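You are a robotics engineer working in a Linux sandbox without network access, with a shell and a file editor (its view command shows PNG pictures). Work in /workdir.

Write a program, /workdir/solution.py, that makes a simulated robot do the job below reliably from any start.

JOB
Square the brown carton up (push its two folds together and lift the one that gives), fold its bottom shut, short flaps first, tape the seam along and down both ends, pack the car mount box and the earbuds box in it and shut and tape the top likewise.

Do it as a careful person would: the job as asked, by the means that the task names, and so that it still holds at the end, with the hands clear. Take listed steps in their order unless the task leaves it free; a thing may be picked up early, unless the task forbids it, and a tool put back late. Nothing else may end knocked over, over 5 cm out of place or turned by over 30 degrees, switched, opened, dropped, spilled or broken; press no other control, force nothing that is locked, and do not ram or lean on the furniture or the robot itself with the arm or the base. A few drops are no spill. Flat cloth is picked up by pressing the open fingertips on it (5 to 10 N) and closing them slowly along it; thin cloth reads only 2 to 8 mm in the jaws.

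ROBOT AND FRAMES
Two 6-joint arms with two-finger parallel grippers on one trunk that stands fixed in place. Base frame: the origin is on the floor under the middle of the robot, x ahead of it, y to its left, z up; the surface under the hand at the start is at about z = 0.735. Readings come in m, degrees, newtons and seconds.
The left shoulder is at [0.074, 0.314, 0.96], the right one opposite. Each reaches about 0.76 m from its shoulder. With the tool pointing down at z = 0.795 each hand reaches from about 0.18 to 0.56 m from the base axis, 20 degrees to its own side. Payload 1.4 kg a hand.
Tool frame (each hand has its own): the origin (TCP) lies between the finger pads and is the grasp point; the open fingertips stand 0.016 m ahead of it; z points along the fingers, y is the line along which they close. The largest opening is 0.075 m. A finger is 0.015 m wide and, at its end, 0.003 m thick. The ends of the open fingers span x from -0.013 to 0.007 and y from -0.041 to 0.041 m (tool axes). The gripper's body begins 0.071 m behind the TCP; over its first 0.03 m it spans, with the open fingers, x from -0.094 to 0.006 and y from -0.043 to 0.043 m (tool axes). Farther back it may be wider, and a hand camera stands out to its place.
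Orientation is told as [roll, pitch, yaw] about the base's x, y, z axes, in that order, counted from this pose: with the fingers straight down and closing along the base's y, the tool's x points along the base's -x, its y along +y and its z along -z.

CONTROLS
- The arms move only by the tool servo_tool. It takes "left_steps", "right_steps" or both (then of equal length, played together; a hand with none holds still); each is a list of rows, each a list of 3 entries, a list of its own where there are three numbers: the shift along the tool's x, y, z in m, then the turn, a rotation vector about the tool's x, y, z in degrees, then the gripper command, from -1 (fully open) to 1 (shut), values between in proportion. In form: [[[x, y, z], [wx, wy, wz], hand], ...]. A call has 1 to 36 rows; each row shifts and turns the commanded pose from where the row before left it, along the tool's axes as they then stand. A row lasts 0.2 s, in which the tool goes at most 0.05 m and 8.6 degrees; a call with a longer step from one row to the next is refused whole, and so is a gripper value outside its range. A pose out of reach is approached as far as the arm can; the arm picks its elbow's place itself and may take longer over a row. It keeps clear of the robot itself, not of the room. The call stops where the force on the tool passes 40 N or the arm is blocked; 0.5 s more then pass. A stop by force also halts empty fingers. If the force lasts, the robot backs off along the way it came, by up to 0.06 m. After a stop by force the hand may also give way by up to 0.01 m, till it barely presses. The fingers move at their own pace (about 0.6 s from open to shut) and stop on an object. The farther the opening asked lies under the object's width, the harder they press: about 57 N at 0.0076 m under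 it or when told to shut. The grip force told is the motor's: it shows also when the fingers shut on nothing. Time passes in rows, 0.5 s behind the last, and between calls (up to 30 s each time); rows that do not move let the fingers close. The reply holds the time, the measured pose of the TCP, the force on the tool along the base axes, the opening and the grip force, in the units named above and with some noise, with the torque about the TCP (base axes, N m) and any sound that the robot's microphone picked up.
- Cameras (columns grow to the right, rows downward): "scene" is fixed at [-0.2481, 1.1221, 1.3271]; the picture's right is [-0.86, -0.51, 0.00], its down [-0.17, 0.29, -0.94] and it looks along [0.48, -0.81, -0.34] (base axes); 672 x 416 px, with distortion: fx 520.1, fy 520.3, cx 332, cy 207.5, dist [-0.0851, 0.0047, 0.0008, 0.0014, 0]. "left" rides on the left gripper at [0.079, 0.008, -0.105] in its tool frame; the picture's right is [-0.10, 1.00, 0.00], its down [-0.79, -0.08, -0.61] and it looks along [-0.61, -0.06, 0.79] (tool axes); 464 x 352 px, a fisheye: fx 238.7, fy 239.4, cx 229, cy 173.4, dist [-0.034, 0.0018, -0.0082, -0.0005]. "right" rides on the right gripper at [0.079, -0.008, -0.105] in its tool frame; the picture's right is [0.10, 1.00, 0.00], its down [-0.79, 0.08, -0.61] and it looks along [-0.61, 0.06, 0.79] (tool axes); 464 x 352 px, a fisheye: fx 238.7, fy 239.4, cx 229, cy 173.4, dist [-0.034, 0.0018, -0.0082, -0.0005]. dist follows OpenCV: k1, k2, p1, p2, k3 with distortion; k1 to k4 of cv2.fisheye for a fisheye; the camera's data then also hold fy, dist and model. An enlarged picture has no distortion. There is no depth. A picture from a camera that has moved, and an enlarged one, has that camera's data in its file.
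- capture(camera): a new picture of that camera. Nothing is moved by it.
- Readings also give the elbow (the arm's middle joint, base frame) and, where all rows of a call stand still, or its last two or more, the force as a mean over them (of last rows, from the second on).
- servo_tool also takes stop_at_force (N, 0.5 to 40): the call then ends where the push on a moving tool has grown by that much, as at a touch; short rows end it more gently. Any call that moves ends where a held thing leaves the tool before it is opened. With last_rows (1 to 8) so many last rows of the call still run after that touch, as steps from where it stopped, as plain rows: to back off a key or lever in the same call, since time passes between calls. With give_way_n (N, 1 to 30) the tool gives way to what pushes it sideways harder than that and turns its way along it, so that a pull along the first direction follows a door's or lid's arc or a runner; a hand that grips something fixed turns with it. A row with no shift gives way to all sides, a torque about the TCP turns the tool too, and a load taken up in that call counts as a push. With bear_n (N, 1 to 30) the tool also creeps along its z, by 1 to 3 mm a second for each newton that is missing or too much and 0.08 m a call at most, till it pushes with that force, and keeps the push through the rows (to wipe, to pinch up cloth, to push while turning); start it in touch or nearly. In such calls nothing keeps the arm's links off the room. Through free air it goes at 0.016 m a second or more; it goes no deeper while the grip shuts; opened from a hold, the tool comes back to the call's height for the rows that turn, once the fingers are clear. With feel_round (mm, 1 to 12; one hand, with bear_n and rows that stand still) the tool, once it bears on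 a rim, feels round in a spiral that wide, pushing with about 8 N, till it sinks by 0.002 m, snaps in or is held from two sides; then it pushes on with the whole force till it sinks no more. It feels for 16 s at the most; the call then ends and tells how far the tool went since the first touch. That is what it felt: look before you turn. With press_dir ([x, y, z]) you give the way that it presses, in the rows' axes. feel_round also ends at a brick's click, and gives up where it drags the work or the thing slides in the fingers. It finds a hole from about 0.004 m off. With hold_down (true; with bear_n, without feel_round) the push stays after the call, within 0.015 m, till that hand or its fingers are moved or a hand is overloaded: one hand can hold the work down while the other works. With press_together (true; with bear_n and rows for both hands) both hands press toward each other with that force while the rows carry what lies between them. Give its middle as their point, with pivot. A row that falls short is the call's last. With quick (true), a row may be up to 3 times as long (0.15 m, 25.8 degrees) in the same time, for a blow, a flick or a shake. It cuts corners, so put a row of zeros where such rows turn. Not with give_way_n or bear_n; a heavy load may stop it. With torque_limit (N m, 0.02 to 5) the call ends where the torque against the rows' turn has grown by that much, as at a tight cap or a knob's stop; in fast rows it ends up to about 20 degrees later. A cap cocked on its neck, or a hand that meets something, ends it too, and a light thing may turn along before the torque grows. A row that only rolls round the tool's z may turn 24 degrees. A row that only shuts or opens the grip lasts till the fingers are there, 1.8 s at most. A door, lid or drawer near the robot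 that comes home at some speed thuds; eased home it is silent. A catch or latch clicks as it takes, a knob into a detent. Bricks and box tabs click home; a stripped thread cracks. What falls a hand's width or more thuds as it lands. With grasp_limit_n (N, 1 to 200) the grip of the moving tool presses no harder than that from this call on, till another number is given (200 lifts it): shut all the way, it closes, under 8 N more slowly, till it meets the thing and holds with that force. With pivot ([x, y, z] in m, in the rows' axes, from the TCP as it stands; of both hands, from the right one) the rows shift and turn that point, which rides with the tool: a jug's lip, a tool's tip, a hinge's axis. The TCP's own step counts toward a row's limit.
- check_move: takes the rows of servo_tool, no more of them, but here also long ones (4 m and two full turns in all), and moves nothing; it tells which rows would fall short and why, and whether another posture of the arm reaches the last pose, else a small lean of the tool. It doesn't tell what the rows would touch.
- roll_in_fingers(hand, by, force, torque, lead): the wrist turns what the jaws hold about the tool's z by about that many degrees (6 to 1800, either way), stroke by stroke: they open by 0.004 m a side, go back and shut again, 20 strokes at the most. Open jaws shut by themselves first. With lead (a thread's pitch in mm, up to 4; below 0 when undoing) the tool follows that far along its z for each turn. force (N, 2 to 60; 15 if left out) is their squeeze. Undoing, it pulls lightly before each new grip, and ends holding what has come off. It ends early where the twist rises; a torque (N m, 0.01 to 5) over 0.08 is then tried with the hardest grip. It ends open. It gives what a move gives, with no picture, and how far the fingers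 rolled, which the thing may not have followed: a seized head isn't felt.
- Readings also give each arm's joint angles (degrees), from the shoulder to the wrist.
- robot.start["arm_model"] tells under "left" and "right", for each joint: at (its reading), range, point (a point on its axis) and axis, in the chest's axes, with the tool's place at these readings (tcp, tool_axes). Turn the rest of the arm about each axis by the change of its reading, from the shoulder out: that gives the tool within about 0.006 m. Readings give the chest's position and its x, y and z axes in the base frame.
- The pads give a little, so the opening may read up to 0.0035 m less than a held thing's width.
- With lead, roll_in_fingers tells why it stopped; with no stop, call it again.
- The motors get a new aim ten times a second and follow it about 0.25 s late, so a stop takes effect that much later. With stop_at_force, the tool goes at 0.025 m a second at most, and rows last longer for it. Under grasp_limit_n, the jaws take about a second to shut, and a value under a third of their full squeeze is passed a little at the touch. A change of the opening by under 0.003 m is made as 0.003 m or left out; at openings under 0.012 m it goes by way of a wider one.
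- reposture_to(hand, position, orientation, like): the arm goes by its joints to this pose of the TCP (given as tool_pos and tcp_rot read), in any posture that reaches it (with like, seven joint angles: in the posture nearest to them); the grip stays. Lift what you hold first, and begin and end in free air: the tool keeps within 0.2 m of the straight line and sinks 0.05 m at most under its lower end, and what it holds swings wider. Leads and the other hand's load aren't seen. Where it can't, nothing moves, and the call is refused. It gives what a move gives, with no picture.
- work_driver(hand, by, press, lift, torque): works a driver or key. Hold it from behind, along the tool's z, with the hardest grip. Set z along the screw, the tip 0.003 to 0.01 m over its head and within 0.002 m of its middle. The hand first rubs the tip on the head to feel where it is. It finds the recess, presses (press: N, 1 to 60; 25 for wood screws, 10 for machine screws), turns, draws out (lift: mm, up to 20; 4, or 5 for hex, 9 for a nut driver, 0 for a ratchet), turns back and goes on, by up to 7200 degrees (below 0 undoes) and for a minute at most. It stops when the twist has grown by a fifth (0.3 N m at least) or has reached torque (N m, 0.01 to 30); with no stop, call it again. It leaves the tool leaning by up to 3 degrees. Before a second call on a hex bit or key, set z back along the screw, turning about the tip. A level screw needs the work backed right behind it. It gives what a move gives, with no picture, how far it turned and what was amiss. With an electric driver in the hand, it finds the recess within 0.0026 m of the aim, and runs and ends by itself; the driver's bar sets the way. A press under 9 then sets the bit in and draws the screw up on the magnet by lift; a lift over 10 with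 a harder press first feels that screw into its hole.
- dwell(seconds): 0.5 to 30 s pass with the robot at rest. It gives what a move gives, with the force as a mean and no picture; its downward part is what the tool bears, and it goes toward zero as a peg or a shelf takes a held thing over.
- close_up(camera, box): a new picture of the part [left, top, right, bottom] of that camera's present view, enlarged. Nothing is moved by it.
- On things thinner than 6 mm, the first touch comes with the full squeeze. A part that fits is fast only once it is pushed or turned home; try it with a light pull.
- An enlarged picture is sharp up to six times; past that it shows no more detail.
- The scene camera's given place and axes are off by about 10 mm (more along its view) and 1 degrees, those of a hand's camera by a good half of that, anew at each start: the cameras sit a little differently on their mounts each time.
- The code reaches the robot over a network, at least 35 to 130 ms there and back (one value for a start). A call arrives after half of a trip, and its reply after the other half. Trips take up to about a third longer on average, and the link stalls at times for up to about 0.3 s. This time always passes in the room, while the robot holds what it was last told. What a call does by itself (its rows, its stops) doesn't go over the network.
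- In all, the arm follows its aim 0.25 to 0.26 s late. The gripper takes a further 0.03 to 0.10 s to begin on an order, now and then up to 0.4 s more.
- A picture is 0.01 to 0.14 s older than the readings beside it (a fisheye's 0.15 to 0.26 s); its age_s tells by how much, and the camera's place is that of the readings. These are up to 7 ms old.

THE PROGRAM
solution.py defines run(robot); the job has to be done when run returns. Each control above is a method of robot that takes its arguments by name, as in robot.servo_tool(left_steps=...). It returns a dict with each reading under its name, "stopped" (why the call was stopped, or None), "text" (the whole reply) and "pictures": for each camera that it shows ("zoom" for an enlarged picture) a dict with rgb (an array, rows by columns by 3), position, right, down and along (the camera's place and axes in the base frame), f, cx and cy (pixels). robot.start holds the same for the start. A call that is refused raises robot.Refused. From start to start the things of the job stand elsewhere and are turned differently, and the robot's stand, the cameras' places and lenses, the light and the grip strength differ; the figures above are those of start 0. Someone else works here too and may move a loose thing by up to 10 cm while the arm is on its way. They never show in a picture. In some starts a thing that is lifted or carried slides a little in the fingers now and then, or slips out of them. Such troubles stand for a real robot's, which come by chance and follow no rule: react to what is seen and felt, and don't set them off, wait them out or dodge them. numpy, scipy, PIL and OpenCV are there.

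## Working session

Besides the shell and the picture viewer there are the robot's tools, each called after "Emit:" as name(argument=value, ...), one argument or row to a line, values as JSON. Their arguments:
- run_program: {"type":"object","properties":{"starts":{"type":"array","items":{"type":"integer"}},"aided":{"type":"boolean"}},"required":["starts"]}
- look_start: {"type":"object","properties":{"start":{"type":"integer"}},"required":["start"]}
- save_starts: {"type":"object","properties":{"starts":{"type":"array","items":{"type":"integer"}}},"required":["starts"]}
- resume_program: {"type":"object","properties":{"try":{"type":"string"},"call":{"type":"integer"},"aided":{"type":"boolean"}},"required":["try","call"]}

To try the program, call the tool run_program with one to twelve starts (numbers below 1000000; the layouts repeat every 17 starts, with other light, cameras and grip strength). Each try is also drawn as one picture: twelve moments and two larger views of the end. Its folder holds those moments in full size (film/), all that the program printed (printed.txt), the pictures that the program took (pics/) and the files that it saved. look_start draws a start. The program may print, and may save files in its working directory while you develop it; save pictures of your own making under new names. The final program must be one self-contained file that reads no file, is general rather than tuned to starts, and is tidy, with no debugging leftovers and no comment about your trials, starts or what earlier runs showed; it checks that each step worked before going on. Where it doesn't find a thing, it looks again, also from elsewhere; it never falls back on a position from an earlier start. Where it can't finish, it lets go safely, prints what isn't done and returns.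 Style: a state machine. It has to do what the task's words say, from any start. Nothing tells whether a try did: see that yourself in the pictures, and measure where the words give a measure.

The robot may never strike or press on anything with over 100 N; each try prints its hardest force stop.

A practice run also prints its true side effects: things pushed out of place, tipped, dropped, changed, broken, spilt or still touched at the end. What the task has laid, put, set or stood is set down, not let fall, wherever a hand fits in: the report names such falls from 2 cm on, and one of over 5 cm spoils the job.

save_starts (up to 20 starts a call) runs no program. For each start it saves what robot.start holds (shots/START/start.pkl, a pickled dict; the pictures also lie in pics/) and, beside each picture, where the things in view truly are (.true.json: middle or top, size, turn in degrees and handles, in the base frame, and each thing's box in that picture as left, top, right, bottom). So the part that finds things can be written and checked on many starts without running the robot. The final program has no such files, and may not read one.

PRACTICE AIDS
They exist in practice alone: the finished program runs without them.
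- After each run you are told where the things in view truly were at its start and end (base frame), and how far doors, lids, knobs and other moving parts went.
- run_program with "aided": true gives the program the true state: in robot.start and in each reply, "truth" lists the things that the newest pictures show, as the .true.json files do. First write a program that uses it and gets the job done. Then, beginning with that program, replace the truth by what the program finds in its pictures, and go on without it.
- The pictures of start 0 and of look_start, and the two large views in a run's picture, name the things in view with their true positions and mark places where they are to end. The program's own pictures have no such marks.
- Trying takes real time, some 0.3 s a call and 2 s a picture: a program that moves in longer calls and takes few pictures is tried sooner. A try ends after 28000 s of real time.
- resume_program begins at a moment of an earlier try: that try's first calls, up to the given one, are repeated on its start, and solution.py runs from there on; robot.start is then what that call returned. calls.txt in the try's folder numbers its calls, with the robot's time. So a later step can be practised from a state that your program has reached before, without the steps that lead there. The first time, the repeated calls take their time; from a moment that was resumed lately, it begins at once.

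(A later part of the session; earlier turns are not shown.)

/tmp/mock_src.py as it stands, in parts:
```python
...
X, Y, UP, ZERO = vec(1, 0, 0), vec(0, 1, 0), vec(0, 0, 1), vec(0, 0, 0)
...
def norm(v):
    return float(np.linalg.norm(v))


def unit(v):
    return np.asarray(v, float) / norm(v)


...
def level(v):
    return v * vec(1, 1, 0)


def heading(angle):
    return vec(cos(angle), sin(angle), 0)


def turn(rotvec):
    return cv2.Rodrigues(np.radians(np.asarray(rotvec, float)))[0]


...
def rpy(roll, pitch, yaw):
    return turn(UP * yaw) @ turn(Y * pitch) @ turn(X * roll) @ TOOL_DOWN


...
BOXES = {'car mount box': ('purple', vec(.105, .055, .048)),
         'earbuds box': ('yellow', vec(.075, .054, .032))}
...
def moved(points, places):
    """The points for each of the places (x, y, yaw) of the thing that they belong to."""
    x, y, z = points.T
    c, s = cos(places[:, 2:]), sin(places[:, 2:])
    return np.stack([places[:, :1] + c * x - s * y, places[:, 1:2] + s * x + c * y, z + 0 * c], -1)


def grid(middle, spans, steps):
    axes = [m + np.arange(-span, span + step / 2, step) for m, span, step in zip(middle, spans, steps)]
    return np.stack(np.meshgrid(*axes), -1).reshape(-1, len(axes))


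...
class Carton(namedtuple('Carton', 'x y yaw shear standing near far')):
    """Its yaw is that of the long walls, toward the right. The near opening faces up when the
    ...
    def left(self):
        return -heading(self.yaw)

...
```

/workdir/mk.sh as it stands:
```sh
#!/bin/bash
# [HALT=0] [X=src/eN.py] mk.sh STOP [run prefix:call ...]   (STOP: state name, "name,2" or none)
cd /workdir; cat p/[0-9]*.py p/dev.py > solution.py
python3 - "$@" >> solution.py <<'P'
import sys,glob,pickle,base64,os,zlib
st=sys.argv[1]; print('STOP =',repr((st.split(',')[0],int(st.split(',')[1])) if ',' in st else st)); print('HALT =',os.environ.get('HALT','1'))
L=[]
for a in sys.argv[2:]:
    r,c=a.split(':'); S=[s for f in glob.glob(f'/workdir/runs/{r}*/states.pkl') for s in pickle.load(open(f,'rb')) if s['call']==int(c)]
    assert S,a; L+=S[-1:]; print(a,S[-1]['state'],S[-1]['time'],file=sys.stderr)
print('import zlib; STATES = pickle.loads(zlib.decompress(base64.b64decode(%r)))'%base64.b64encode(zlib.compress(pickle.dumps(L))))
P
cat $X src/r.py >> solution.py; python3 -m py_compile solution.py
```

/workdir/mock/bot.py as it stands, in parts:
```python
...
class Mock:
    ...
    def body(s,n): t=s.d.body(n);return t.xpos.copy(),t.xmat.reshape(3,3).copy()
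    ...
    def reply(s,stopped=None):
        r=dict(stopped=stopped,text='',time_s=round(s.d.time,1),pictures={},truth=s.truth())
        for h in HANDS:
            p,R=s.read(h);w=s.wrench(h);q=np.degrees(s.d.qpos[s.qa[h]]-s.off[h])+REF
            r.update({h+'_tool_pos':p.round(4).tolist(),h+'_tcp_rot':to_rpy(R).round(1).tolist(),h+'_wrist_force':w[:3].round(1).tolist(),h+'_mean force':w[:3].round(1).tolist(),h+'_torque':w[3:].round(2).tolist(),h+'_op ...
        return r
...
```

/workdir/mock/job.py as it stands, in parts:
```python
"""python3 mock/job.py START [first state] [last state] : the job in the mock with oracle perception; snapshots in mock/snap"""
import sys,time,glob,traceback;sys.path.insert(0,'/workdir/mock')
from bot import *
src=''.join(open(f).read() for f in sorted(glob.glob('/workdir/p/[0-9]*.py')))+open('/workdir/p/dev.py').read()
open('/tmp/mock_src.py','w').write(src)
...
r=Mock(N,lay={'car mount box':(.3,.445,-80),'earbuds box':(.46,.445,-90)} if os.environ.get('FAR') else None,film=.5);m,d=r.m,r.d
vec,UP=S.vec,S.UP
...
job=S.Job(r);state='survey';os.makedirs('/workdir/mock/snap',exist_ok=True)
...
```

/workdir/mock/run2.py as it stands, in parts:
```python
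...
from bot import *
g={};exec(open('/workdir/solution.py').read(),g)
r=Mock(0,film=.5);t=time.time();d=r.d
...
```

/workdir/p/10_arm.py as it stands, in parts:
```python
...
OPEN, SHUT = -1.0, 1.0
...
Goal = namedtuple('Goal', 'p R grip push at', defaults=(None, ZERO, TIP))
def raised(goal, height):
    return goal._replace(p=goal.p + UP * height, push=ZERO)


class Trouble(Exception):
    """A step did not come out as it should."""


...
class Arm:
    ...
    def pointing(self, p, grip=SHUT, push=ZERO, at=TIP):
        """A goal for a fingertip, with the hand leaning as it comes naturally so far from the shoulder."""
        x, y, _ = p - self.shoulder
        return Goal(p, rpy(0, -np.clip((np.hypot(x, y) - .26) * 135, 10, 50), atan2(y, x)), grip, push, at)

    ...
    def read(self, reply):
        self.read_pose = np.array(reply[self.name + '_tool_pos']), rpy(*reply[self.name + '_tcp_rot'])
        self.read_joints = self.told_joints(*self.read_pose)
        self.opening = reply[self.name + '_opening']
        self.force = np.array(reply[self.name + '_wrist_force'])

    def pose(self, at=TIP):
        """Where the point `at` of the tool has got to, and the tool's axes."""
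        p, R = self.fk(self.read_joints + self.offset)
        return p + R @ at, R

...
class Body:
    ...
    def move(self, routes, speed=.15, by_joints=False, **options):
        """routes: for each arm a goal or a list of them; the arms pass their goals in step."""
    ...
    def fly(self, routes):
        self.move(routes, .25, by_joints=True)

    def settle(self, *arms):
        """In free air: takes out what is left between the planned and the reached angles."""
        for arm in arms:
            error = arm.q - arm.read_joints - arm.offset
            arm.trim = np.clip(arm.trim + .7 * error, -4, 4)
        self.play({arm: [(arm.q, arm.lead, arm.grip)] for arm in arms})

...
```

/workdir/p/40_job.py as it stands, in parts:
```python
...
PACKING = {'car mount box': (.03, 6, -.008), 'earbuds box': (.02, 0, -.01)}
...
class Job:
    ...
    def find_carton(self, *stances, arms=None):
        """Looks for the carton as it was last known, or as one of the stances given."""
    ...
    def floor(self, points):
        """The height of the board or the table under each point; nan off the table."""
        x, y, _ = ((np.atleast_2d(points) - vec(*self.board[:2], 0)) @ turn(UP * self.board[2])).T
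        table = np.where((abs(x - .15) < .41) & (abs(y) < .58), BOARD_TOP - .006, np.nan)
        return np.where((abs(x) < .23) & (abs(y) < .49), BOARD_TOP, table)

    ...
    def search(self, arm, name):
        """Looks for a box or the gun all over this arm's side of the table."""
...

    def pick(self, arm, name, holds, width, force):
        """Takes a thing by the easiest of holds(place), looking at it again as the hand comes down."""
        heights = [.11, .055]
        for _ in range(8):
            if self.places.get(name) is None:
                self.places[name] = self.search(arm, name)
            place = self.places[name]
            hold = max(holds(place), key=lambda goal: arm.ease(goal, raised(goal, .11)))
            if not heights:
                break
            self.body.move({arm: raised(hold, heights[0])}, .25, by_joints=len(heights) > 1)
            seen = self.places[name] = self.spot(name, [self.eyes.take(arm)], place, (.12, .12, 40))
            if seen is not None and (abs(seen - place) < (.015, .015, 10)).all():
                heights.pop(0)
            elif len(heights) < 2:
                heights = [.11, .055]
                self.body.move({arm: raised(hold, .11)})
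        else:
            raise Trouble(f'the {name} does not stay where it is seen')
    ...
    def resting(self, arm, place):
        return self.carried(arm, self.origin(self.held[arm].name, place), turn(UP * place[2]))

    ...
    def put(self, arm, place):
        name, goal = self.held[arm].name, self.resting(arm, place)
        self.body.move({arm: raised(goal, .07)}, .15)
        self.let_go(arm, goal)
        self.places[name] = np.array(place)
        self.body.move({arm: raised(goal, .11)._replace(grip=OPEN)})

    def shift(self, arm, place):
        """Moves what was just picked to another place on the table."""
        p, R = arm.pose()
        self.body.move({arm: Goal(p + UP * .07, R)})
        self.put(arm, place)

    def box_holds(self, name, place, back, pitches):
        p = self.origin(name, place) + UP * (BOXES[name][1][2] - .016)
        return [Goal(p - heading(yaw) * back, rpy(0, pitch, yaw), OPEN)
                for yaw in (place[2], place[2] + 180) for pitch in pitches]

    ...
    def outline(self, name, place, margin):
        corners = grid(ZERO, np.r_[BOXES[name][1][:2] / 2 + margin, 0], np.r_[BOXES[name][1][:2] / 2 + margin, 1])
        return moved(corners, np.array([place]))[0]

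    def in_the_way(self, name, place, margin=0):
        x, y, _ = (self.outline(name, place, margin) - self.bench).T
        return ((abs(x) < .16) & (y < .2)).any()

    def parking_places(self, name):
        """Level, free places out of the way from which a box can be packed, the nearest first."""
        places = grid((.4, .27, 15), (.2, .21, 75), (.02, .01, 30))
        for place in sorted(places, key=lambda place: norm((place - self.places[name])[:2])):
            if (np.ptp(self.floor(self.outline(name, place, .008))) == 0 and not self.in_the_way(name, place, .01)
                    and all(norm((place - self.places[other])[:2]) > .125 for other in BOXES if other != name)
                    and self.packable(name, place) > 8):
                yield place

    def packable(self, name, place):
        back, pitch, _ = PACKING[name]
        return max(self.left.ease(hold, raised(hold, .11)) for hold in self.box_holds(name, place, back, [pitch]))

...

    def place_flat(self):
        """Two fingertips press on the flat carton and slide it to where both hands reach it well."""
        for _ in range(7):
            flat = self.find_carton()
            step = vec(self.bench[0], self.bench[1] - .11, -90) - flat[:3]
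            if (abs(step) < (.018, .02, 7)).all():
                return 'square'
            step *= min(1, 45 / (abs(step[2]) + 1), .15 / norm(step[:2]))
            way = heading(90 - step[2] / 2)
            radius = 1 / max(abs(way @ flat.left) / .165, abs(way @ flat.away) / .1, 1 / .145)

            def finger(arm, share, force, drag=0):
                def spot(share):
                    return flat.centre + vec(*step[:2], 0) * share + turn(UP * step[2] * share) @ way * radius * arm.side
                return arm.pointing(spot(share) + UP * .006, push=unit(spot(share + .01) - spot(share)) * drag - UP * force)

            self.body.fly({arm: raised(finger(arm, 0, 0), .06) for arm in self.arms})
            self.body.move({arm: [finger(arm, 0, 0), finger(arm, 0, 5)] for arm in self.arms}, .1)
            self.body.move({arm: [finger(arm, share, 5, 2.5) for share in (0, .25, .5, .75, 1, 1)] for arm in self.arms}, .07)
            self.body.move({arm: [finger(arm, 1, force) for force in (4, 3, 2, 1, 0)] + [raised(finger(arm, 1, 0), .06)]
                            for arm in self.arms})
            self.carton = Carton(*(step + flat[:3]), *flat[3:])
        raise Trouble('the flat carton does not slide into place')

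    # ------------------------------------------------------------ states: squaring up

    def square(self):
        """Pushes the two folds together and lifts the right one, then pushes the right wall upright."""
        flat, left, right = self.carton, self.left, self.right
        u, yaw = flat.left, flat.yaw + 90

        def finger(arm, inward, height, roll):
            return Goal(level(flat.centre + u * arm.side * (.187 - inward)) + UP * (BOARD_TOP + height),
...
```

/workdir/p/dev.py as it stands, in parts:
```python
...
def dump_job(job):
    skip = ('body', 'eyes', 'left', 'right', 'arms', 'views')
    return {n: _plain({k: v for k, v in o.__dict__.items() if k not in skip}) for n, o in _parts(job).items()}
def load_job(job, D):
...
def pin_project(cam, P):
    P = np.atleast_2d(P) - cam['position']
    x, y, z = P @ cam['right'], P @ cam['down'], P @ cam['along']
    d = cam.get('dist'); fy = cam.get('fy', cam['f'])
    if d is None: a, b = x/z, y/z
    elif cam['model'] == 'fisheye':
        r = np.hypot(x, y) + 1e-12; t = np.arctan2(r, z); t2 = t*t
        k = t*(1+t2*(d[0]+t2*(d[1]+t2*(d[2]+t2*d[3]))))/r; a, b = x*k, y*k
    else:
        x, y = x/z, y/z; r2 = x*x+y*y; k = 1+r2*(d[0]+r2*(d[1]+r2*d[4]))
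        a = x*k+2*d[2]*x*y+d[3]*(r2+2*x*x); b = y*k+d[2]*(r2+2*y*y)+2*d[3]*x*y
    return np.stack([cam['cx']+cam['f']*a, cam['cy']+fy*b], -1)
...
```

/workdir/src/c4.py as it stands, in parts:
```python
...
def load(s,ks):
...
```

```bash
cd /workdir; python3 - <<'E'
s=open('/workdir/p/10_arm.py').read()
s=s.replace('''class Trouble(Exception):''','''def backed(goal, distance):
    """The goal drawn back along the fingers."""
    return goal._replace(p=goal.p - goal.R[:, 2] * distance, push=ZERO)


class Trouble(Exception):''')
s=s.replace('''    def settle(self, *arms):''','''    def insist(self, goals, speed, most=.03):
        """Pushes on, level, by what each hand falls short of its goal. Gives the goals as moved."""
        aims = dict(goals)
        for _ in range(3):
            misses = {arm: level(goal.p - arm.pose(goal.at)[0]) for arm, goal in goals.items()}
            if max(map(norm, misses.values())) < .004:
                break
            for arm, goal in goals.items():
                aims[arm] = goal._replace(p=goal.p + np.clip(aims[arm].p - goal.p + misses[arm], -most, most))
            self.move(aims, speed)
        return aims

    def settle(self, *arms):''')
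open('/workdir/p/10_arm.py','w').write(s)
s=open('/workdir/p/40_job.py').read()
a=s.index("    def pick(self"); b=s.index("    def box_holds")
t=s[a:b].replace("raised(goal, .11)","backed(goal, .11)").replace("raised(hold,","backed(hold,").replace("raised(goal, .07)","backed(goal, .07)")
t=t.replace("self.body.move({arm: Goal(p + UP * .07, R)})","self.body.move({arm: [Goal(p + UP * .02, R), backed(Goal(p + UP * .02, R), .06)]})")
s=s[:a]+t+s[b:]
a=s.index("    def parking_places"); b=s.index("    def place_flat")
s=s[:a]+'''    def box_ease(self, name, place, back, pitch):
        return max(self.left.ease(hold, backed(hold, .11)) for hold in self.box_holds(name, place, back, pitch))

    def packable(self, name, place):
        return self.box_ease(name, place, *PACKING[name][:2])

    def parking_place(self, name):
        """The nearest level, free place out of the way from which a box can be packed, and the hand's
        pitch for taking it there."""
        now = self.places[name]
        pitches = {pitch: self.box_ease(name, now, 0, pitch) for pitch in (15, 0, -12, -24, -36)}
        wanted = min(8, max(pitches.values()))
        for place in sorted(grid((.4, .27, 15), (.2, .21, 75), (.02, .01, 30)), key=lambda place: norm((place - now)[:2])):
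            if (np.ptp(self.floor(self.outline(name, place, .008))) == 0 and not self.in_the_way(name, place, .01)
                    and all(norm((place - self.places[other])[:2]) > .125 for other in BOXES if other != name)
                    and self.packable(name, place) > 8):
                ease, pitch = max((min(ease, self.box_ease(name, place, 0, pitch)), pitch) for pitch, ease in pitches.items())
                if ease >= wanted:
                    return place, pitch
        raise Trouble(f'there is no room for the {name}')

    def make_room(self):
        """Moves the boxes aside where they would be hit, or could not be taken as packing needs."""
        arm = self.left
        for name in BOXES:
            if self.places[name] is None:
                self.places[name] = self.search(arm, name)
        for name in BOXES:
            if self.in_the_way(name, self.places[name]) or self.packable(name, self.places[name]) < 4:
                place, pitch = self.parking_place(name)
                self.pick(arm, name, lambda place: self.box_holds(name, place, 0, pitch), .054, 30)
                self.shift(arm, max((place, place + (0, 0, 180)), key=lambda way: arm.ease(self.resting(arm, way))))
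        return 'place_flat'

'''+s[b:]
s=s.replace('''    def box_holds(self, name, place, back, pitches):''','''    def box_holds(self, name, place, back, pitch):''')
s=s.replace('''        return [Goal(p - heading(yaw) * back, rpy(0, pitch, yaw), OPEN)
                for yaw in (place[2], place[2] + 180) for pitch in pitches]''','''        return [Goal(p - heading(yaw) * back, rpy(0, pitch, yaw), OPEN) for yaw in (place[2], place[2] + 180)]''')
s=s.replace("self.box_holds(name, place, back, [pitch])","self.box_holds(name, place, back, pitch)")
a=s.index("    def place_flat"); b=s.index("    # ------------------------------------------------------------ states: squaring up")
s=s[:a]+'''    def place_flat(self):
        """Two fingertips press on the flat carton and slide it to where both hands reach it well."""
        for _ in range(7):
            flat = self.find_carton()
            step = vec(self.bench[0], self.bench[1] - .11, -90) - flat[:3]
            if (abs(step) < (.018, .02, 7)).all():
                return 'square'
            if abs(step[2]) > 20:       # its corners swing wide, and must stay clear of what is behind the board
                step[0] = min(step[0], self.board[0] + .025 - flat.x)
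            step *= min(1, 45 / (abs(step[2]) + 1), .15 / norm(step[:2]))
            way = heading(90 - step[2] / 2)
            radius = 1 / max(abs(way @ flat.left) / .165, abs(way @ flat.away) / .1, 1 / .145)

            def spot(arm, share):
                return flat.centre + vec(*step[:2], 0) * share + turn(UP * step[2] * share) @ way * radius * arm.side

            def finger(arm, share, force=0, drag=0):
                ahead = unit(spot(arm, share + .01) - spot(arm, share))
                return arm.pointing(spot(arm, share) + UP * .006, push=ahead * drag - UP * force)

            self.body.fly({arm: raised(finger(arm, 0), .06) for arm in self.arms})
            self.body.move({arm: [finger(arm, 0), finger(arm, 0, 5)] for arm in self.arms}, .1)
            self.body.move({arm: [finger(arm, share, 5, 2) for share in (0, .25, .5, .75, 1)] for arm in self.arms}, .07)
            self.body.insist({arm: finger(arm, 1, 5, 2) for arm in self.arms}, .04)
            self.body.move({arm: [finger(arm, 1, force) for force in (5, 3.5, 2, 1, 0)] + [raised(finger(arm, 1), .06)]
                            for arm in self.arms})
            self.carton = Carton(*(step + flat[:3]), *flat[3:])
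        raise Trouble('the flat carton does not slide into place')

'''+s[b:]
open('/workdir/p/40_job.py','w').write(s)
E
for n in 1 3 4 10 12 13; do echo "--- $n"; V=1 python3 mock/job.py $n 0 2 2>&1 | grep -v "^==\|^   c.*\] $\|File\|\^\^\|Traceback\|return getattr\|t0=d\|raise\|mock_src" | cut -c1-260; done
```

```text
--- 1
  see [  0.507  -0.127 -80.001   1.777]
  see [  0.448  -0.137 -85.183   1.156]
sim 77 real 5 calls 43 pics 20 {'car mount box': [0.371, 0.226, 0.646], 'earbuds box': [0.539, 0.231, -89.777], 'tape gun': [0.446, -0.53, 10.001]}
--- 3
  see [  0.328  -0.223 -90.      1.777]
  see [  0.4    -0.151 -99.012   1.156]
  see [  0.415  -0.142 -97.266   1.156]
  see [  0.425  -0.137 -94.922   1.155]
sim 103 real 7 calls 59 pics 24 {'car mount box': [0.243, 0.144, 59.828], 'earbuds box': [0.456, 0.221, -0.271], 'tape gun': [0.281, -0.608, 10.001]}
--- 4
  see [   0.321   -0.242 -100.999    1.776]
  see [   0.389   -0.16  -100.471    1.129]
  see [  0.412  -0.143 -98.662   1.156]
  see [  0.424  -0.138 -95.634   1.155]
sim 108 real 7 calls 59 pics 24 {'car mount box': [0.264, 0.206, 59.852], 'earbuds box': [0.397, 0.219, -0.459], 'tape gun': [0.296, -0.565, 10.001]}
--- 10
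  see [  0.395  -0.202 -11.      1.775]
  see [  0.437  -0.184 -25.323   0.591]
  see [  0.435  -0.178 -28.367   1.361]
  see [  0.433  -0.159 -35.154   1.802]
  see [  0.44   -0.154 -47.788   1.108]
  see [  0.458  -0.155 -67.319   1.155]
  see [  0.437  -0.141 -78.335   1.155]
TROUBLE the flat carton does not slide into place
{('back top flap', 'leaflet'): (74.1, 126.8, 22.1)}
sim 170 real 13 calls 89 pics 30 {'car mount box': [0.24, 0.139, 60.035], 'earbuds box': [0.421, 0.279, 0.038], 'tape gun': [0.284, -0.632, 10.002]}
--- 12
  see [  0.4    -0.275 -14.      1.777]
  see [  0.411  -0.238 -31.202   1.159]
  see [  0.436  -0.188 -56.637   1.068]
  see [  0.434  -0.157 -77.241   1.156]
  see [  0.438  -0.143 -87.492   1.154]
sim 123 real 8 calls 67 pics 26 {'car mount box': [0.304, 0.22, 0.222], 'earbuds box': [0.445, 0.219, -0.394], 'tape gun': [0.29, -0.705, 10.001]}
--- 13
  see [  0.488  -0.236 -89.      1.776]
  see [  0.44   -0.146 -88.331   1.155]
sim 80 real 4 calls 43 pics 20 {'car mount box': [0.381, 0.289, -0.135], 'earbuds box': [0.522, 0.29, 0.191], 'tape gun': [0.441, -0.621, 10.001]}
```

```bash
cd /workdir
./mk.sh fold_short_flaps
```

```text
(no output)
```

Emit:
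run_program(
  starts=[0,3,5,10],
  aided=true,
)

```text
start 0: the program crashed; ended at 0 s after 0 calls; force stops 0; side effects: none; picture: runs/049_start0/film.png
truly, at the start (base frame, m): brown carton middle [0.435, -0.01, 0.743], turned -90.0 degrees; car mount box middle [0.335, 0.272, 0.765], turned -138.0 degrees; brown carton inside top [0.39, -0.01, 0.819], turned -90.0 degrees; earbuds box middle [0.555, 0.281, 0.757], turned 176.0 degrees; red tape gun middle [0.479, -0.436, 0.77], turned 10.0 degrees; brown carton right bottom flap middle [0.35, -0.196, 0.745], turned to -0.0 degrees (shut 90.0, open 0.0); brown carton back bottom flap middle [0.346, -0.16, 0.752], turned to 0.0 degrees (shut 90.0, open 0.0); short pink lead middle [0.519, 0.688, 0.737]; brown carton back wall middle [0.435, -0.16, 0.752], turned to 178.0 degrees (shut 90.0, open 0.0); short blue lead middle [0.519, 0.773, 0.737]; narrow pink plug middle [0.602, 0.669, 0.739], turned -90.0 degrees; brown carton back top flap middle [0.524, -0.16, 0.752], turned to 0.0 degrees (shut 90.0, open 0.0); wide pink plug middle [0.601, 0.709, 0.739], turned -90.0 degrees; short white lead middle [0.519, 0.858, 0.737]; narrow blue plug middle [0.602, 0.754, 0.739], turned -90.0 degrees; wide blue plug middle [0.601, 0.794, 0.739], turned -90.0 degrees
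truly, at the end (base frame, m): brown carton middle [0.435, -0.01, 0.743], turned -90.0 degrees; car mount box middle [0.335, 0.272, 0.765], turned -138.0 degrees; brown carton inside top [0.39, -0.01, 0.819], turned -90.0 degrees; earbuds box middle [0.555, 0.281, 0.757], turned 176.0 degrees; red tape gun middle [0.479, -0.436, 0.77], turned 10.0 degrees; brown carton right bottom flap middle [0.35, -0.196, 0.745], turned to -0.0 degrees (shut 90.0, open 0.0); brown carton back bottom flap middle [0.346, -0.16, 0.752], turned to 0.0 degrees (shut 90.0, open 0.0); short pink lead middle [0.519, 0.688, 0.737]; brown carton back wall middle [0.435, -0.16, 0.752], turned to 178.0 degrees (shut 90.0, open 0.0); short blue lead middle [0.519, 0.773, 0.737]; narrow pink plug middle [0.602, 0.669, 0.739], turned -90.0 degrees; brown carton back top flap middle [0.524, -0.16, 0.752], turned to 0.0 degrees (shut 90.0, open 0.0); wide pink plug middle [0.601, 0.709, 0.739], turned -90.0 degrees; short white lead middle [0.519, 0.858, 0.737]; narrow blue plug middle [0.602, 0.754, 0.739], turned -90.0 degrees; wide blue plug middle [0.601, 0.794, 0.739], turned -90.0 degrees
truly, parts that move: brown carton right bottom flap turns from 90 (shut) to 0 (open) degrees: -0 at the start, -0 to -0 on the way, -0 at the end; brown carton back bottom flap turns from 90 (shut) to 0 (open) degrees: 0 at the start, 0 to 0 on the way, 0 at the end; brown carton back wall turns from 90 (shut) to 0 (open) degrees: 178 at the start, 178 to 178 on the way, 178 at the end; brown carton back top flap turns from 90 (shut) to 0 (open) degrees: 0 at the start, 0 to 0 on the way, 0 at the end
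Traceback (most recent call last):
  File "solution.py", line 1609, in run
    try: job.run(state); entered('end')
         ~~~~~~~^^^^^^^
  File "solution.py", line 1442, in run
    state = getattr(self, state)()
  File "solution.py", line 1596, in g
    entered(name); counts[name] = counts.get(name, 0) + 1
    ~~~~~~~^^^^^^
  File "solution.py", line 1590, in entered
    pickle.dump(saved, open('states.pkl', 'wb')); pickle.dump(SHOTS, open('shots.pkl', 'wb'))
    ~~~~~~~~~~~^^^^^^^^^^^^^^^^^^^^^^^^^^^^^^^^^
AttributeError: Can't get local object 'run.<locals>.wrapped.<locals>.g'

start 3: the program crashed; ended at 0 s after 0 calls; force stops 0; side effects: none; picture: runs/049_start3/film.png
truly, at the start (base frame, m): brown carton middle [0.328, -0.148, 0.743], turned -90.0 degrees; car mount box middle [0.257, 0.044, 0.765], turned -131.0 degrees; brown carton inside top [0.284, -0.148, 0.819], turned -90.0 degrees; earbuds box middle [0.46, 0.151, 0.757], turned 121.0 degrees; brown carton back wall middle [0.329, -0.298, 0.752], turned to 178.0 degrees (shut 90.0, open 0.0); packing board middle [0.378, -0.223, 0.738], turned -90.0 degrees; brown carton back bottom flap middle [0.24, -0.298, 0.752], turned to 0.0 degrees (shut 90.0, open 0.0); brown carton back top flap middle [0.417, -0.297, 0.752], turned to 0.0 degrees (shut 90.0, open 0.0); brown carton left wall middle [0.328, -0.113, 0.749], turned to 2.0 degrees (shut 90.0, open 0.0); brown carton front bottom flap middle [0.24, -0.148, 0.743], turned to 0.0 degrees (shut 90.0, open 0.0); brown carton front top flap middle [0.417, -0.148, 0.743], turned to 0.0 degrees (shut 90.0, open 0.0); brown carton left bottom flap middle [0.243, -0.113, 0.749], turned to 0.0 degrees (shut 90.0, open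 0.0); brown carton left top flap middle [0.413, -0.112, 0.749], turned to 0.0 degrees (shut 90.0, open 0.0); short pink lead middle [0.419, 0.588, 0.737]; narrow pink plug middle [0.502, 0.569, 0.739], turned -90.0 degrees; short blue lead middle [0.419, 0.673, 0.737]
truly, at the end (base frame, m): brown carton middle [0.328, -0.148, 0.743], turned -90.0 degrees; car mount box middle [0.257, 0.044, 0.765], turned -131.0 degrees; brown carton inside top [0.284, -0.148, 0.819], turned -90.0 degrees; earbuds box middle [0.46, 0.151, 0.757], turned 121.0 degrees; brown carton back wall middle [0.329, -0.298, 0.752], turned to 178.0 degrees (shut 90.0, open 0.0); packing board middle [0.378, -0.223, 0.738], turned -90.0 degrees; brown carton back bottom flap middle [0.24, -0.298, 0.752], turned to 0.0 degrees (shut 90.0, open 0.0); brown carton back top flap middle [0.417, -0.297, 0.752], turned to 0.0 degrees (shut 90.0, open 0.0); brown carton left wall middle [0.328, -0.113, 0.749], turned to 2.0 degrees (shut 90.0, open 0.0); brown carton front bottom flap middle [0.24, -0.148, 0.743], turned to 0.0 degrees (shut 90.0, open 0.0); brown carton front top flap middle [0.417, -0.148, 0.743], turned to 0.0 degrees (shut 90.0, open 0.0); brown carton left bottom flap middle [0.243, -0.113, 0.749], turned to 0.0 degrees (shut 90.0, open 0.0); brown carton left top flap middle [0.413, -0.112, 0.749], turned to 0.0 degrees (shut 90.0, open 0.0); short pink lead middle [0.419, 0.588, 0.737]; narrow pink plug middle [0.502, 0.569, 0.739], turned -90.0 degrees; short blue lead middle [0.419, 0.673, 0.737]
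truly, parts that move: brown carton back wall turns from 90 (shut) to 0 (open) degrees: 178 at the start, 178 to 178 on the way, 178 at the end; brown carton back bottom flap turns from 90 (shut) to 0 (open) degrees: 0 at the start, 0 to 0 on the way, 0 at the end; brown carton back top flap turns from 90 (shut) to 0 (open) degrees: 0 at the start, 0 to 0 on the way, 0 at the end; brown carton left wall turns from 90 (shut) to 0 (open) degrees: 2 at the start, 2 to 2 on the way, 2 at the end; brown carton front bottom flap turns from 90 (shut) to 0 (open) degrees: 0 at the start, 0 to 0 on the way, 0 at the end; brown carton front top flap turns from 90 (shut) to 0 (open) degrees: 0 at the start, 0 to 0 on the way, 0 at the end; brown carton left bottom flap turns from 90 (shut) to 0 (open) degrees: 0 at the start, 0 to 0 on the way, 0 at the end; brown carton left top flap turns from 90 (shut) to 0 (open) degrees: 0 at the start, 0 to 0 on the way, 0 at the end
Traceback (most recent call last):
  File "solution.py", line 1609, in run
    try: job.run(state); entered('end')
         ~~~~~~~^^^^^^^
  File "solution.py", line 1442, in run
    state = getattr(self, state)()
  File "solution.py", line 1596, in g
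    entered(name); counts[name] = counts.get(name, 0) + 1
    ~~~~~~~^^^^^^
  File "solution.py", line 1590, in entered
    pickle.dump(saved, open('states.pkl', 'wb')); pickle.dump(SHOTS, open('shots.pkl', 'wb'))
    ~~~~~~~~~~~^^^^^^^^^^^^^^^^^^^^^^^^^^^^^^^^^
AttributeError: Can't get local object 'run.<locals>.wrapped.<locals>.g'

start 5: the program crashed; ended at 0 s after 0 calls; force stops 0; side effects: none; picture: runs/049_start5/film.png
truly, at the start (base frame, m): brown carton middle [0.491, -0.187, 0.743], turned -61.0 degrees; car mount box middle [0.366, 0.139, 0.765], turned -159.0 degrees; brown carton inside top [0.453, -0.209, 0.819], turned -61.0 degrees; earbuds box middle [0.404, 0.02, 0.757], turned 107.0 degrees; brown carton left bottom flap middle [0.4, -0.198, 0.749], turned to 0.0 degrees (shut 90.0, open 0.0); brown carton front bottom flap middle [0.414, -0.231, 0.743], turned to 0.0 degrees (shut 90.0, open 0.0); brown carton back bottom flap middle [0.488, -0.361, 0.752], turned to 0.0 degrees (shut 90.0, open 0.0); brown carton left wall middle [0.474, -0.156, 0.749], turned to 2.0 degrees (shut 90.0, open 0.0); brown carton right bottom flap middle [0.508, -0.39, 0.745], turned to -0.0 degrees (shut 90.0, open 0.0); packing board middle [0.536, -0.216, 0.738], turned -91.0 degrees; brown carton back wall middle [0.565, -0.317, 0.752], turned to 178.0 degrees (shut 90.0, open 0.0); brown carton left top flap middle [0.548, -0.115, 0.749], turned to 0.0 degrees (shut 90.0, open 0.0); brown carton front top flap middle [0.569, -0.143, 0.743], turned to 0.0 degrees (shut 90.0, open 0.0); short pink lead middle [0.569, 0.588, 0.737]; brown carton back top flap middle [0.642, -0.274, 0.752], turned to 0.0 degrees (shut 90.0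, open 0.0); red tape gun middle [0.525, -0.566, 0.77], turned 9.0 degrees
truly, at the end (base frame, m): brown carton middle [0.491, -0.187, 0.743], turned -61.0 degrees; car mount box middle [0.366, 0.139, 0.765], turned -159.0 degrees; brown carton inside top [0.453, -0.209, 0.819], turned -61.0 degrees; earbuds box middle [0.404, 0.02, 0.757], turned 107.0 degrees; brown carton left bottom flap middle [0.4, -0.198, 0.749], turned to 0.0 degrees (shut 90.0, open 0.0); brown carton front bottom flap middle [0.414, -0.231, 0.743], turned to 0.0 degrees (shut 90.0, open 0.0); brown carton back bottom flap middle [0.488, -0.361, 0.752], turned to 0.0 degrees (shut 90.0, open 0.0); brown carton left wall middle [0.474, -0.156, 0.749], turned to 2.0 degrees (shut 90.0, open 0.0); brown carton right bottom flap middle [0.508, -0.39, 0.745], turned to -0.0 degrees (shut 90.0, open 0.0); packing board middle [0.536, -0.216, 0.738], turned -91.0 degrees; brown carton back wall middle [0.565, -0.317, 0.752], turned to 178.0 degrees (shut 90.0, open 0.0); brown carton left top flap middle [0.548, -0.115, 0.749], turned to 0.0 degrees (shut 90.0, open 0.0); brown carton front top flap middle [0.569, -0.143, 0.743], turned to 0.0 degrees (shut 90.0, open 0.0); short pink lead middle [0.569, 0.588, 0.737]; brown carton back top flap middle [0.642, -0.274, 0.752], turned to 0.0 degrees (shut 90.0, open 0.0); red tape gun middle [0.525, -0.566, 0.77], turned 9.0 degrees
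truly, parts that move: brown carton left bottom flap turns from 90 (shut) to 0 (open) degrees: 0 at the start, 0 to 0 on the way, 0 at the end; brown carton front bottom flap turns from 90 (shut) to 0 (open) degrees: 0 at the start, 0 to 0 on the way, 0 at the end; brown carton back bottom flap turns from 90 (shut) to 0 (open) degrees: 0 at the start, 0 to 0 on the way, 0 at the end; brown carton left wall turns from 90 (shut) to 0 (open) degrees: 2 at the start, 2 to 2 on the way, 2 at the end; brown carton right bottom flap turns from 90 (shut) to 0 (open) degrees: -0 at the start, -0 to -0 on the way, -0 at the end; brown carton back wall turns from 90 (shut) to 0 (open) degrees: 178 at the start, 178 to 178 on the way, 178 at the end; brown carton left top flap turns from 90 (shut) to 0 (open) degrees: 0 at the start, 0 to 0 on the way, 0 at the end; brown carton front top flap turns from 90 (shut) to 0 (open) degrees: 0 at the start, 0 to 0 on the way, 0 at the end
Traceback (most recent call last):
  File "solution.py", line 1609, in run
    try: job.run(state); entered('end')
         ~~~~~~~^^^^^^^
  File "solution.py", line 1442, in run
    state = getattr(self, state)()
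  File "solution.py", line 1596, in g
    entered(name); counts[name] = counts.get(name, 0) + 1
    ~~~~~~~^^^^^^
  File "solution.py", line 1590, in entered
    pickle.dump(saved, open('states.pkl', 'wb')); pickle.dump(SHOTS, open('shots.pkl', 'wb'))
    ~~~~~~~~~~~^^^^^^^^^^^^^^^^^^^^^^^^^^^^^^^^^
AttributeError: Can't get local object 'run.<locals>.wrapped.<locals>.g'

start 10: the program crashed; ended at 0 s after 0 calls; force stops 0; side effects: none; picture: runs/049_start10/film.png
truly, at the start (base frame, m): brown carton middle [0.321, -0.188, 0.743], turned -11.0 degrees; car mount box middle [0.289, 0.134, 0.765], turned -74.0 degrees; brown carton inside top [0.312, -0.231, 0.819], turned -11.0 degrees; earbuds box middle [0.412, 0.028, 0.757], turned -9.0 degrees; brown carton left bottom flap middle [0.27, -0.264, 0.749], turned to 0.0 degrees (shut 90.0, open 0.0); brown carton front bottom flap middle [0.304, -0.275, 0.743], turned to 0.0 degrees (shut 90.0, open 0.0); brown carton left wall middle [0.286, -0.181, 0.749], turned to 2.0 degrees (shut 90.0, open 0.0); packing board middle [0.381, -0.247, 0.738], turned -90.0 degrees; brown carton left top flap middle [0.302, -0.098, 0.749], turned to 0.0 degrees (shut 90.0, open 0.0); brown carton back bottom flap middle [0.451, -0.303, 0.752], turned to 0.0 degrees (shut 90.0, open 0.0); brown carton front top flap middle [0.337, -0.1, 0.743], turned to 0.0 degrees (shut 90.0, open 0.0); brown carton back wall middle [0.468, -0.216, 0.752], turned to 178.0 degrees (shut 90.0, open 0.0); short pink lead middle [0.419, 0.538, 0.737]; brown carton back top flap middle [0.485, -0.129, 0.752], turned to 0.0 degrees (shut 90.0, open 0.0); brown carton right top flap middle [0.518, -0.139, 0.745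], turned to -0.0 degrees (shut 90.0, open 0.0); narrow pink plug middle [0.502, 0.519, 0.739], turned -90.0 degrees
truly, at the end (base frame, m): brown carton middle [0.321, -0.188, 0.743], turned -11.0 degrees; car mount box middle [0.289, 0.134, 0.765], turned -74.0 degrees; brown carton inside top [0.312, -0.231, 0.819], turned -11.0 degrees; earbuds box middle [0.412, 0.028, 0.757], turned -9.0 degrees; brown carton left bottom flap middle [0.27, -0.264, 0.749], turned to 0.0 degrees (shut 90.0, open 0.0); brown carton front bottom flap middle [0.304, -0.275, 0.743], turned to 0.0 degrees (shut 90.0, open 0.0); brown carton left wall middle [0.286, -0.181, 0.749], turned to 2.0 degrees (shut 90.0, open 0.0); packing board middle [0.381, -0.247, 0.738], turned -90.0 degrees; brown carton left top flap middle [0.302, -0.098, 0.749], turned to 0.0 degrees (shut 90.0, open 0.0); brown carton back bottom flap middle [0.451, -0.303, 0.752], turned to 0.0 degrees (shut 90.0, open 0.0); brown carton front top flap middle [0.337, -0.1, 0.743], turned to 0.0 degrees (shut 90.0, open 0.0); brown carton back wall middle [0.468, -0.216, 0.752], turned to 178.0 degrees (shut 90.0, open 0.0); short pink lead middle [0.419, 0.538, 0.737]; brown carton back top flap middle [0.485, -0.129, 0.752], turned to 0.0 degrees (shut 90.0, open 0.0); brown carton right top flap middle [0.518, -0.139, 0.745], turned to -0.0 degrees (shut 90.0, open 0.0); narrow pink plug middle [0.502, 0.519, 0.739], turned -90.0 degrees
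truly, parts that move: brown carton left bottom flap turns from 90 (shut) to 0 (open) degrees: 0 at the start, 0 to 0 on the way, 0 at the end; brown carton front bottom flap turns from 90 (shut) to 0 (open) degrees: 0 at the start, 0 to 0 on the way, 0 at the end; brown carton left wall turns from 90 (shut) to 0 (open) degrees: 2 at the start, 2 to 2 on the way, 2 at the end; brown carton left top flap turns from 90 (shut) to 0 (open) degrees: 0 at the start, 0 to 0 on the way, 0 at the end; brown carton back bottom flap turns from 90 (shut) to 0 (open) degrees: 0 at the start, 0 to 0 on the way, 0 at the end; brown carton front top flap turns from 90 (shut) to 0 (open) degrees: 0 at the start, 0 to 0 on the way, 0 at the end; brown carton back wall turns from 90 (shut) to 0 (open) degrees: 178 at the start, 178 to 178 on the way, 178 at the end; brown carton back top flap turns from 90 (shut) to 0 (open) degrees: 0 at the start, 0 to 0 on the way, 0 at the end
Traceback (most recent call last):
  File "solution.py", line 1609, in run
    try: job.run(state); entered('end')
         ~~~~~~~^^^^^^^
  File "solution.py", line 1442, in run
    state = getattr(self, state)()
  File "solution.py", line 1596, in g
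    entered(name); counts[name] = counts.get(name, 0) + 1
    ~~~~~~~^^^^^^
  File "solution.py", line 1590, in entered
    pickle.dump(saved, open('states.pkl', 'wb')); pickle.dump(SHOTS, open('shots.pkl', 'wb'))
    ~~~~~~~~~~~^^^^^^^^^^^^^^^^^^^^^^^^^^^^^^^^^
AttributeError: Can't get local object 'run.<locals>.wrapped.<locals>.g'
```

```bash
cd /workdir; python3 - <<'E'
s=open('/workdir/p/dev.py').read()
s=s.replace("if k not in skip})","if k not in skip and not callable(v)})")
open('/workdir/p/dev.py','w').write(s)
E
cat > mock/smoke.py <<'E'
"""Runs solution.py (dev runner) on the mock with still pictures: plumbing only."""
import sys,os,runpy;sys.path.insert(0,'/workdir/mock')
from bot import *
os.makedirs('/tmp/smoke',exist_ok=True);os.chdir('/tmp/smoke')
S=pickle.load(open('/workdir/shots/0/start.pkl','rb'));r=Mock(0);r.start['pictures']=S['pictures'];r.start['time_s']=0
def capture(camera):
    o=r.reply();p=dict(S['pictures'][camera])
    if camera!='scene':
        p0,R0=np.array(S[camera+'_tool_pos']),rpy(*S[camera+'_tcp_rot']);p1,R1=r.read(camera);D=R1@R0.T
        p['position']=p1+D@(p['position']-p0)
        for k in ('right','down','along'): p[k]=D@p[k]
    o['pictures'][camera]=p;return o
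r.capture=capture
runpy.run_path('/workdir/solution.py')['run'](r)
E
./mk.sh fold_short_flaps; python3 mock/smoke.py 2>&1 | tail
```

```text
== survey t=0 call 0
TROUBLE t=19 call 18 the flat carton and the board are not seen clearly
```

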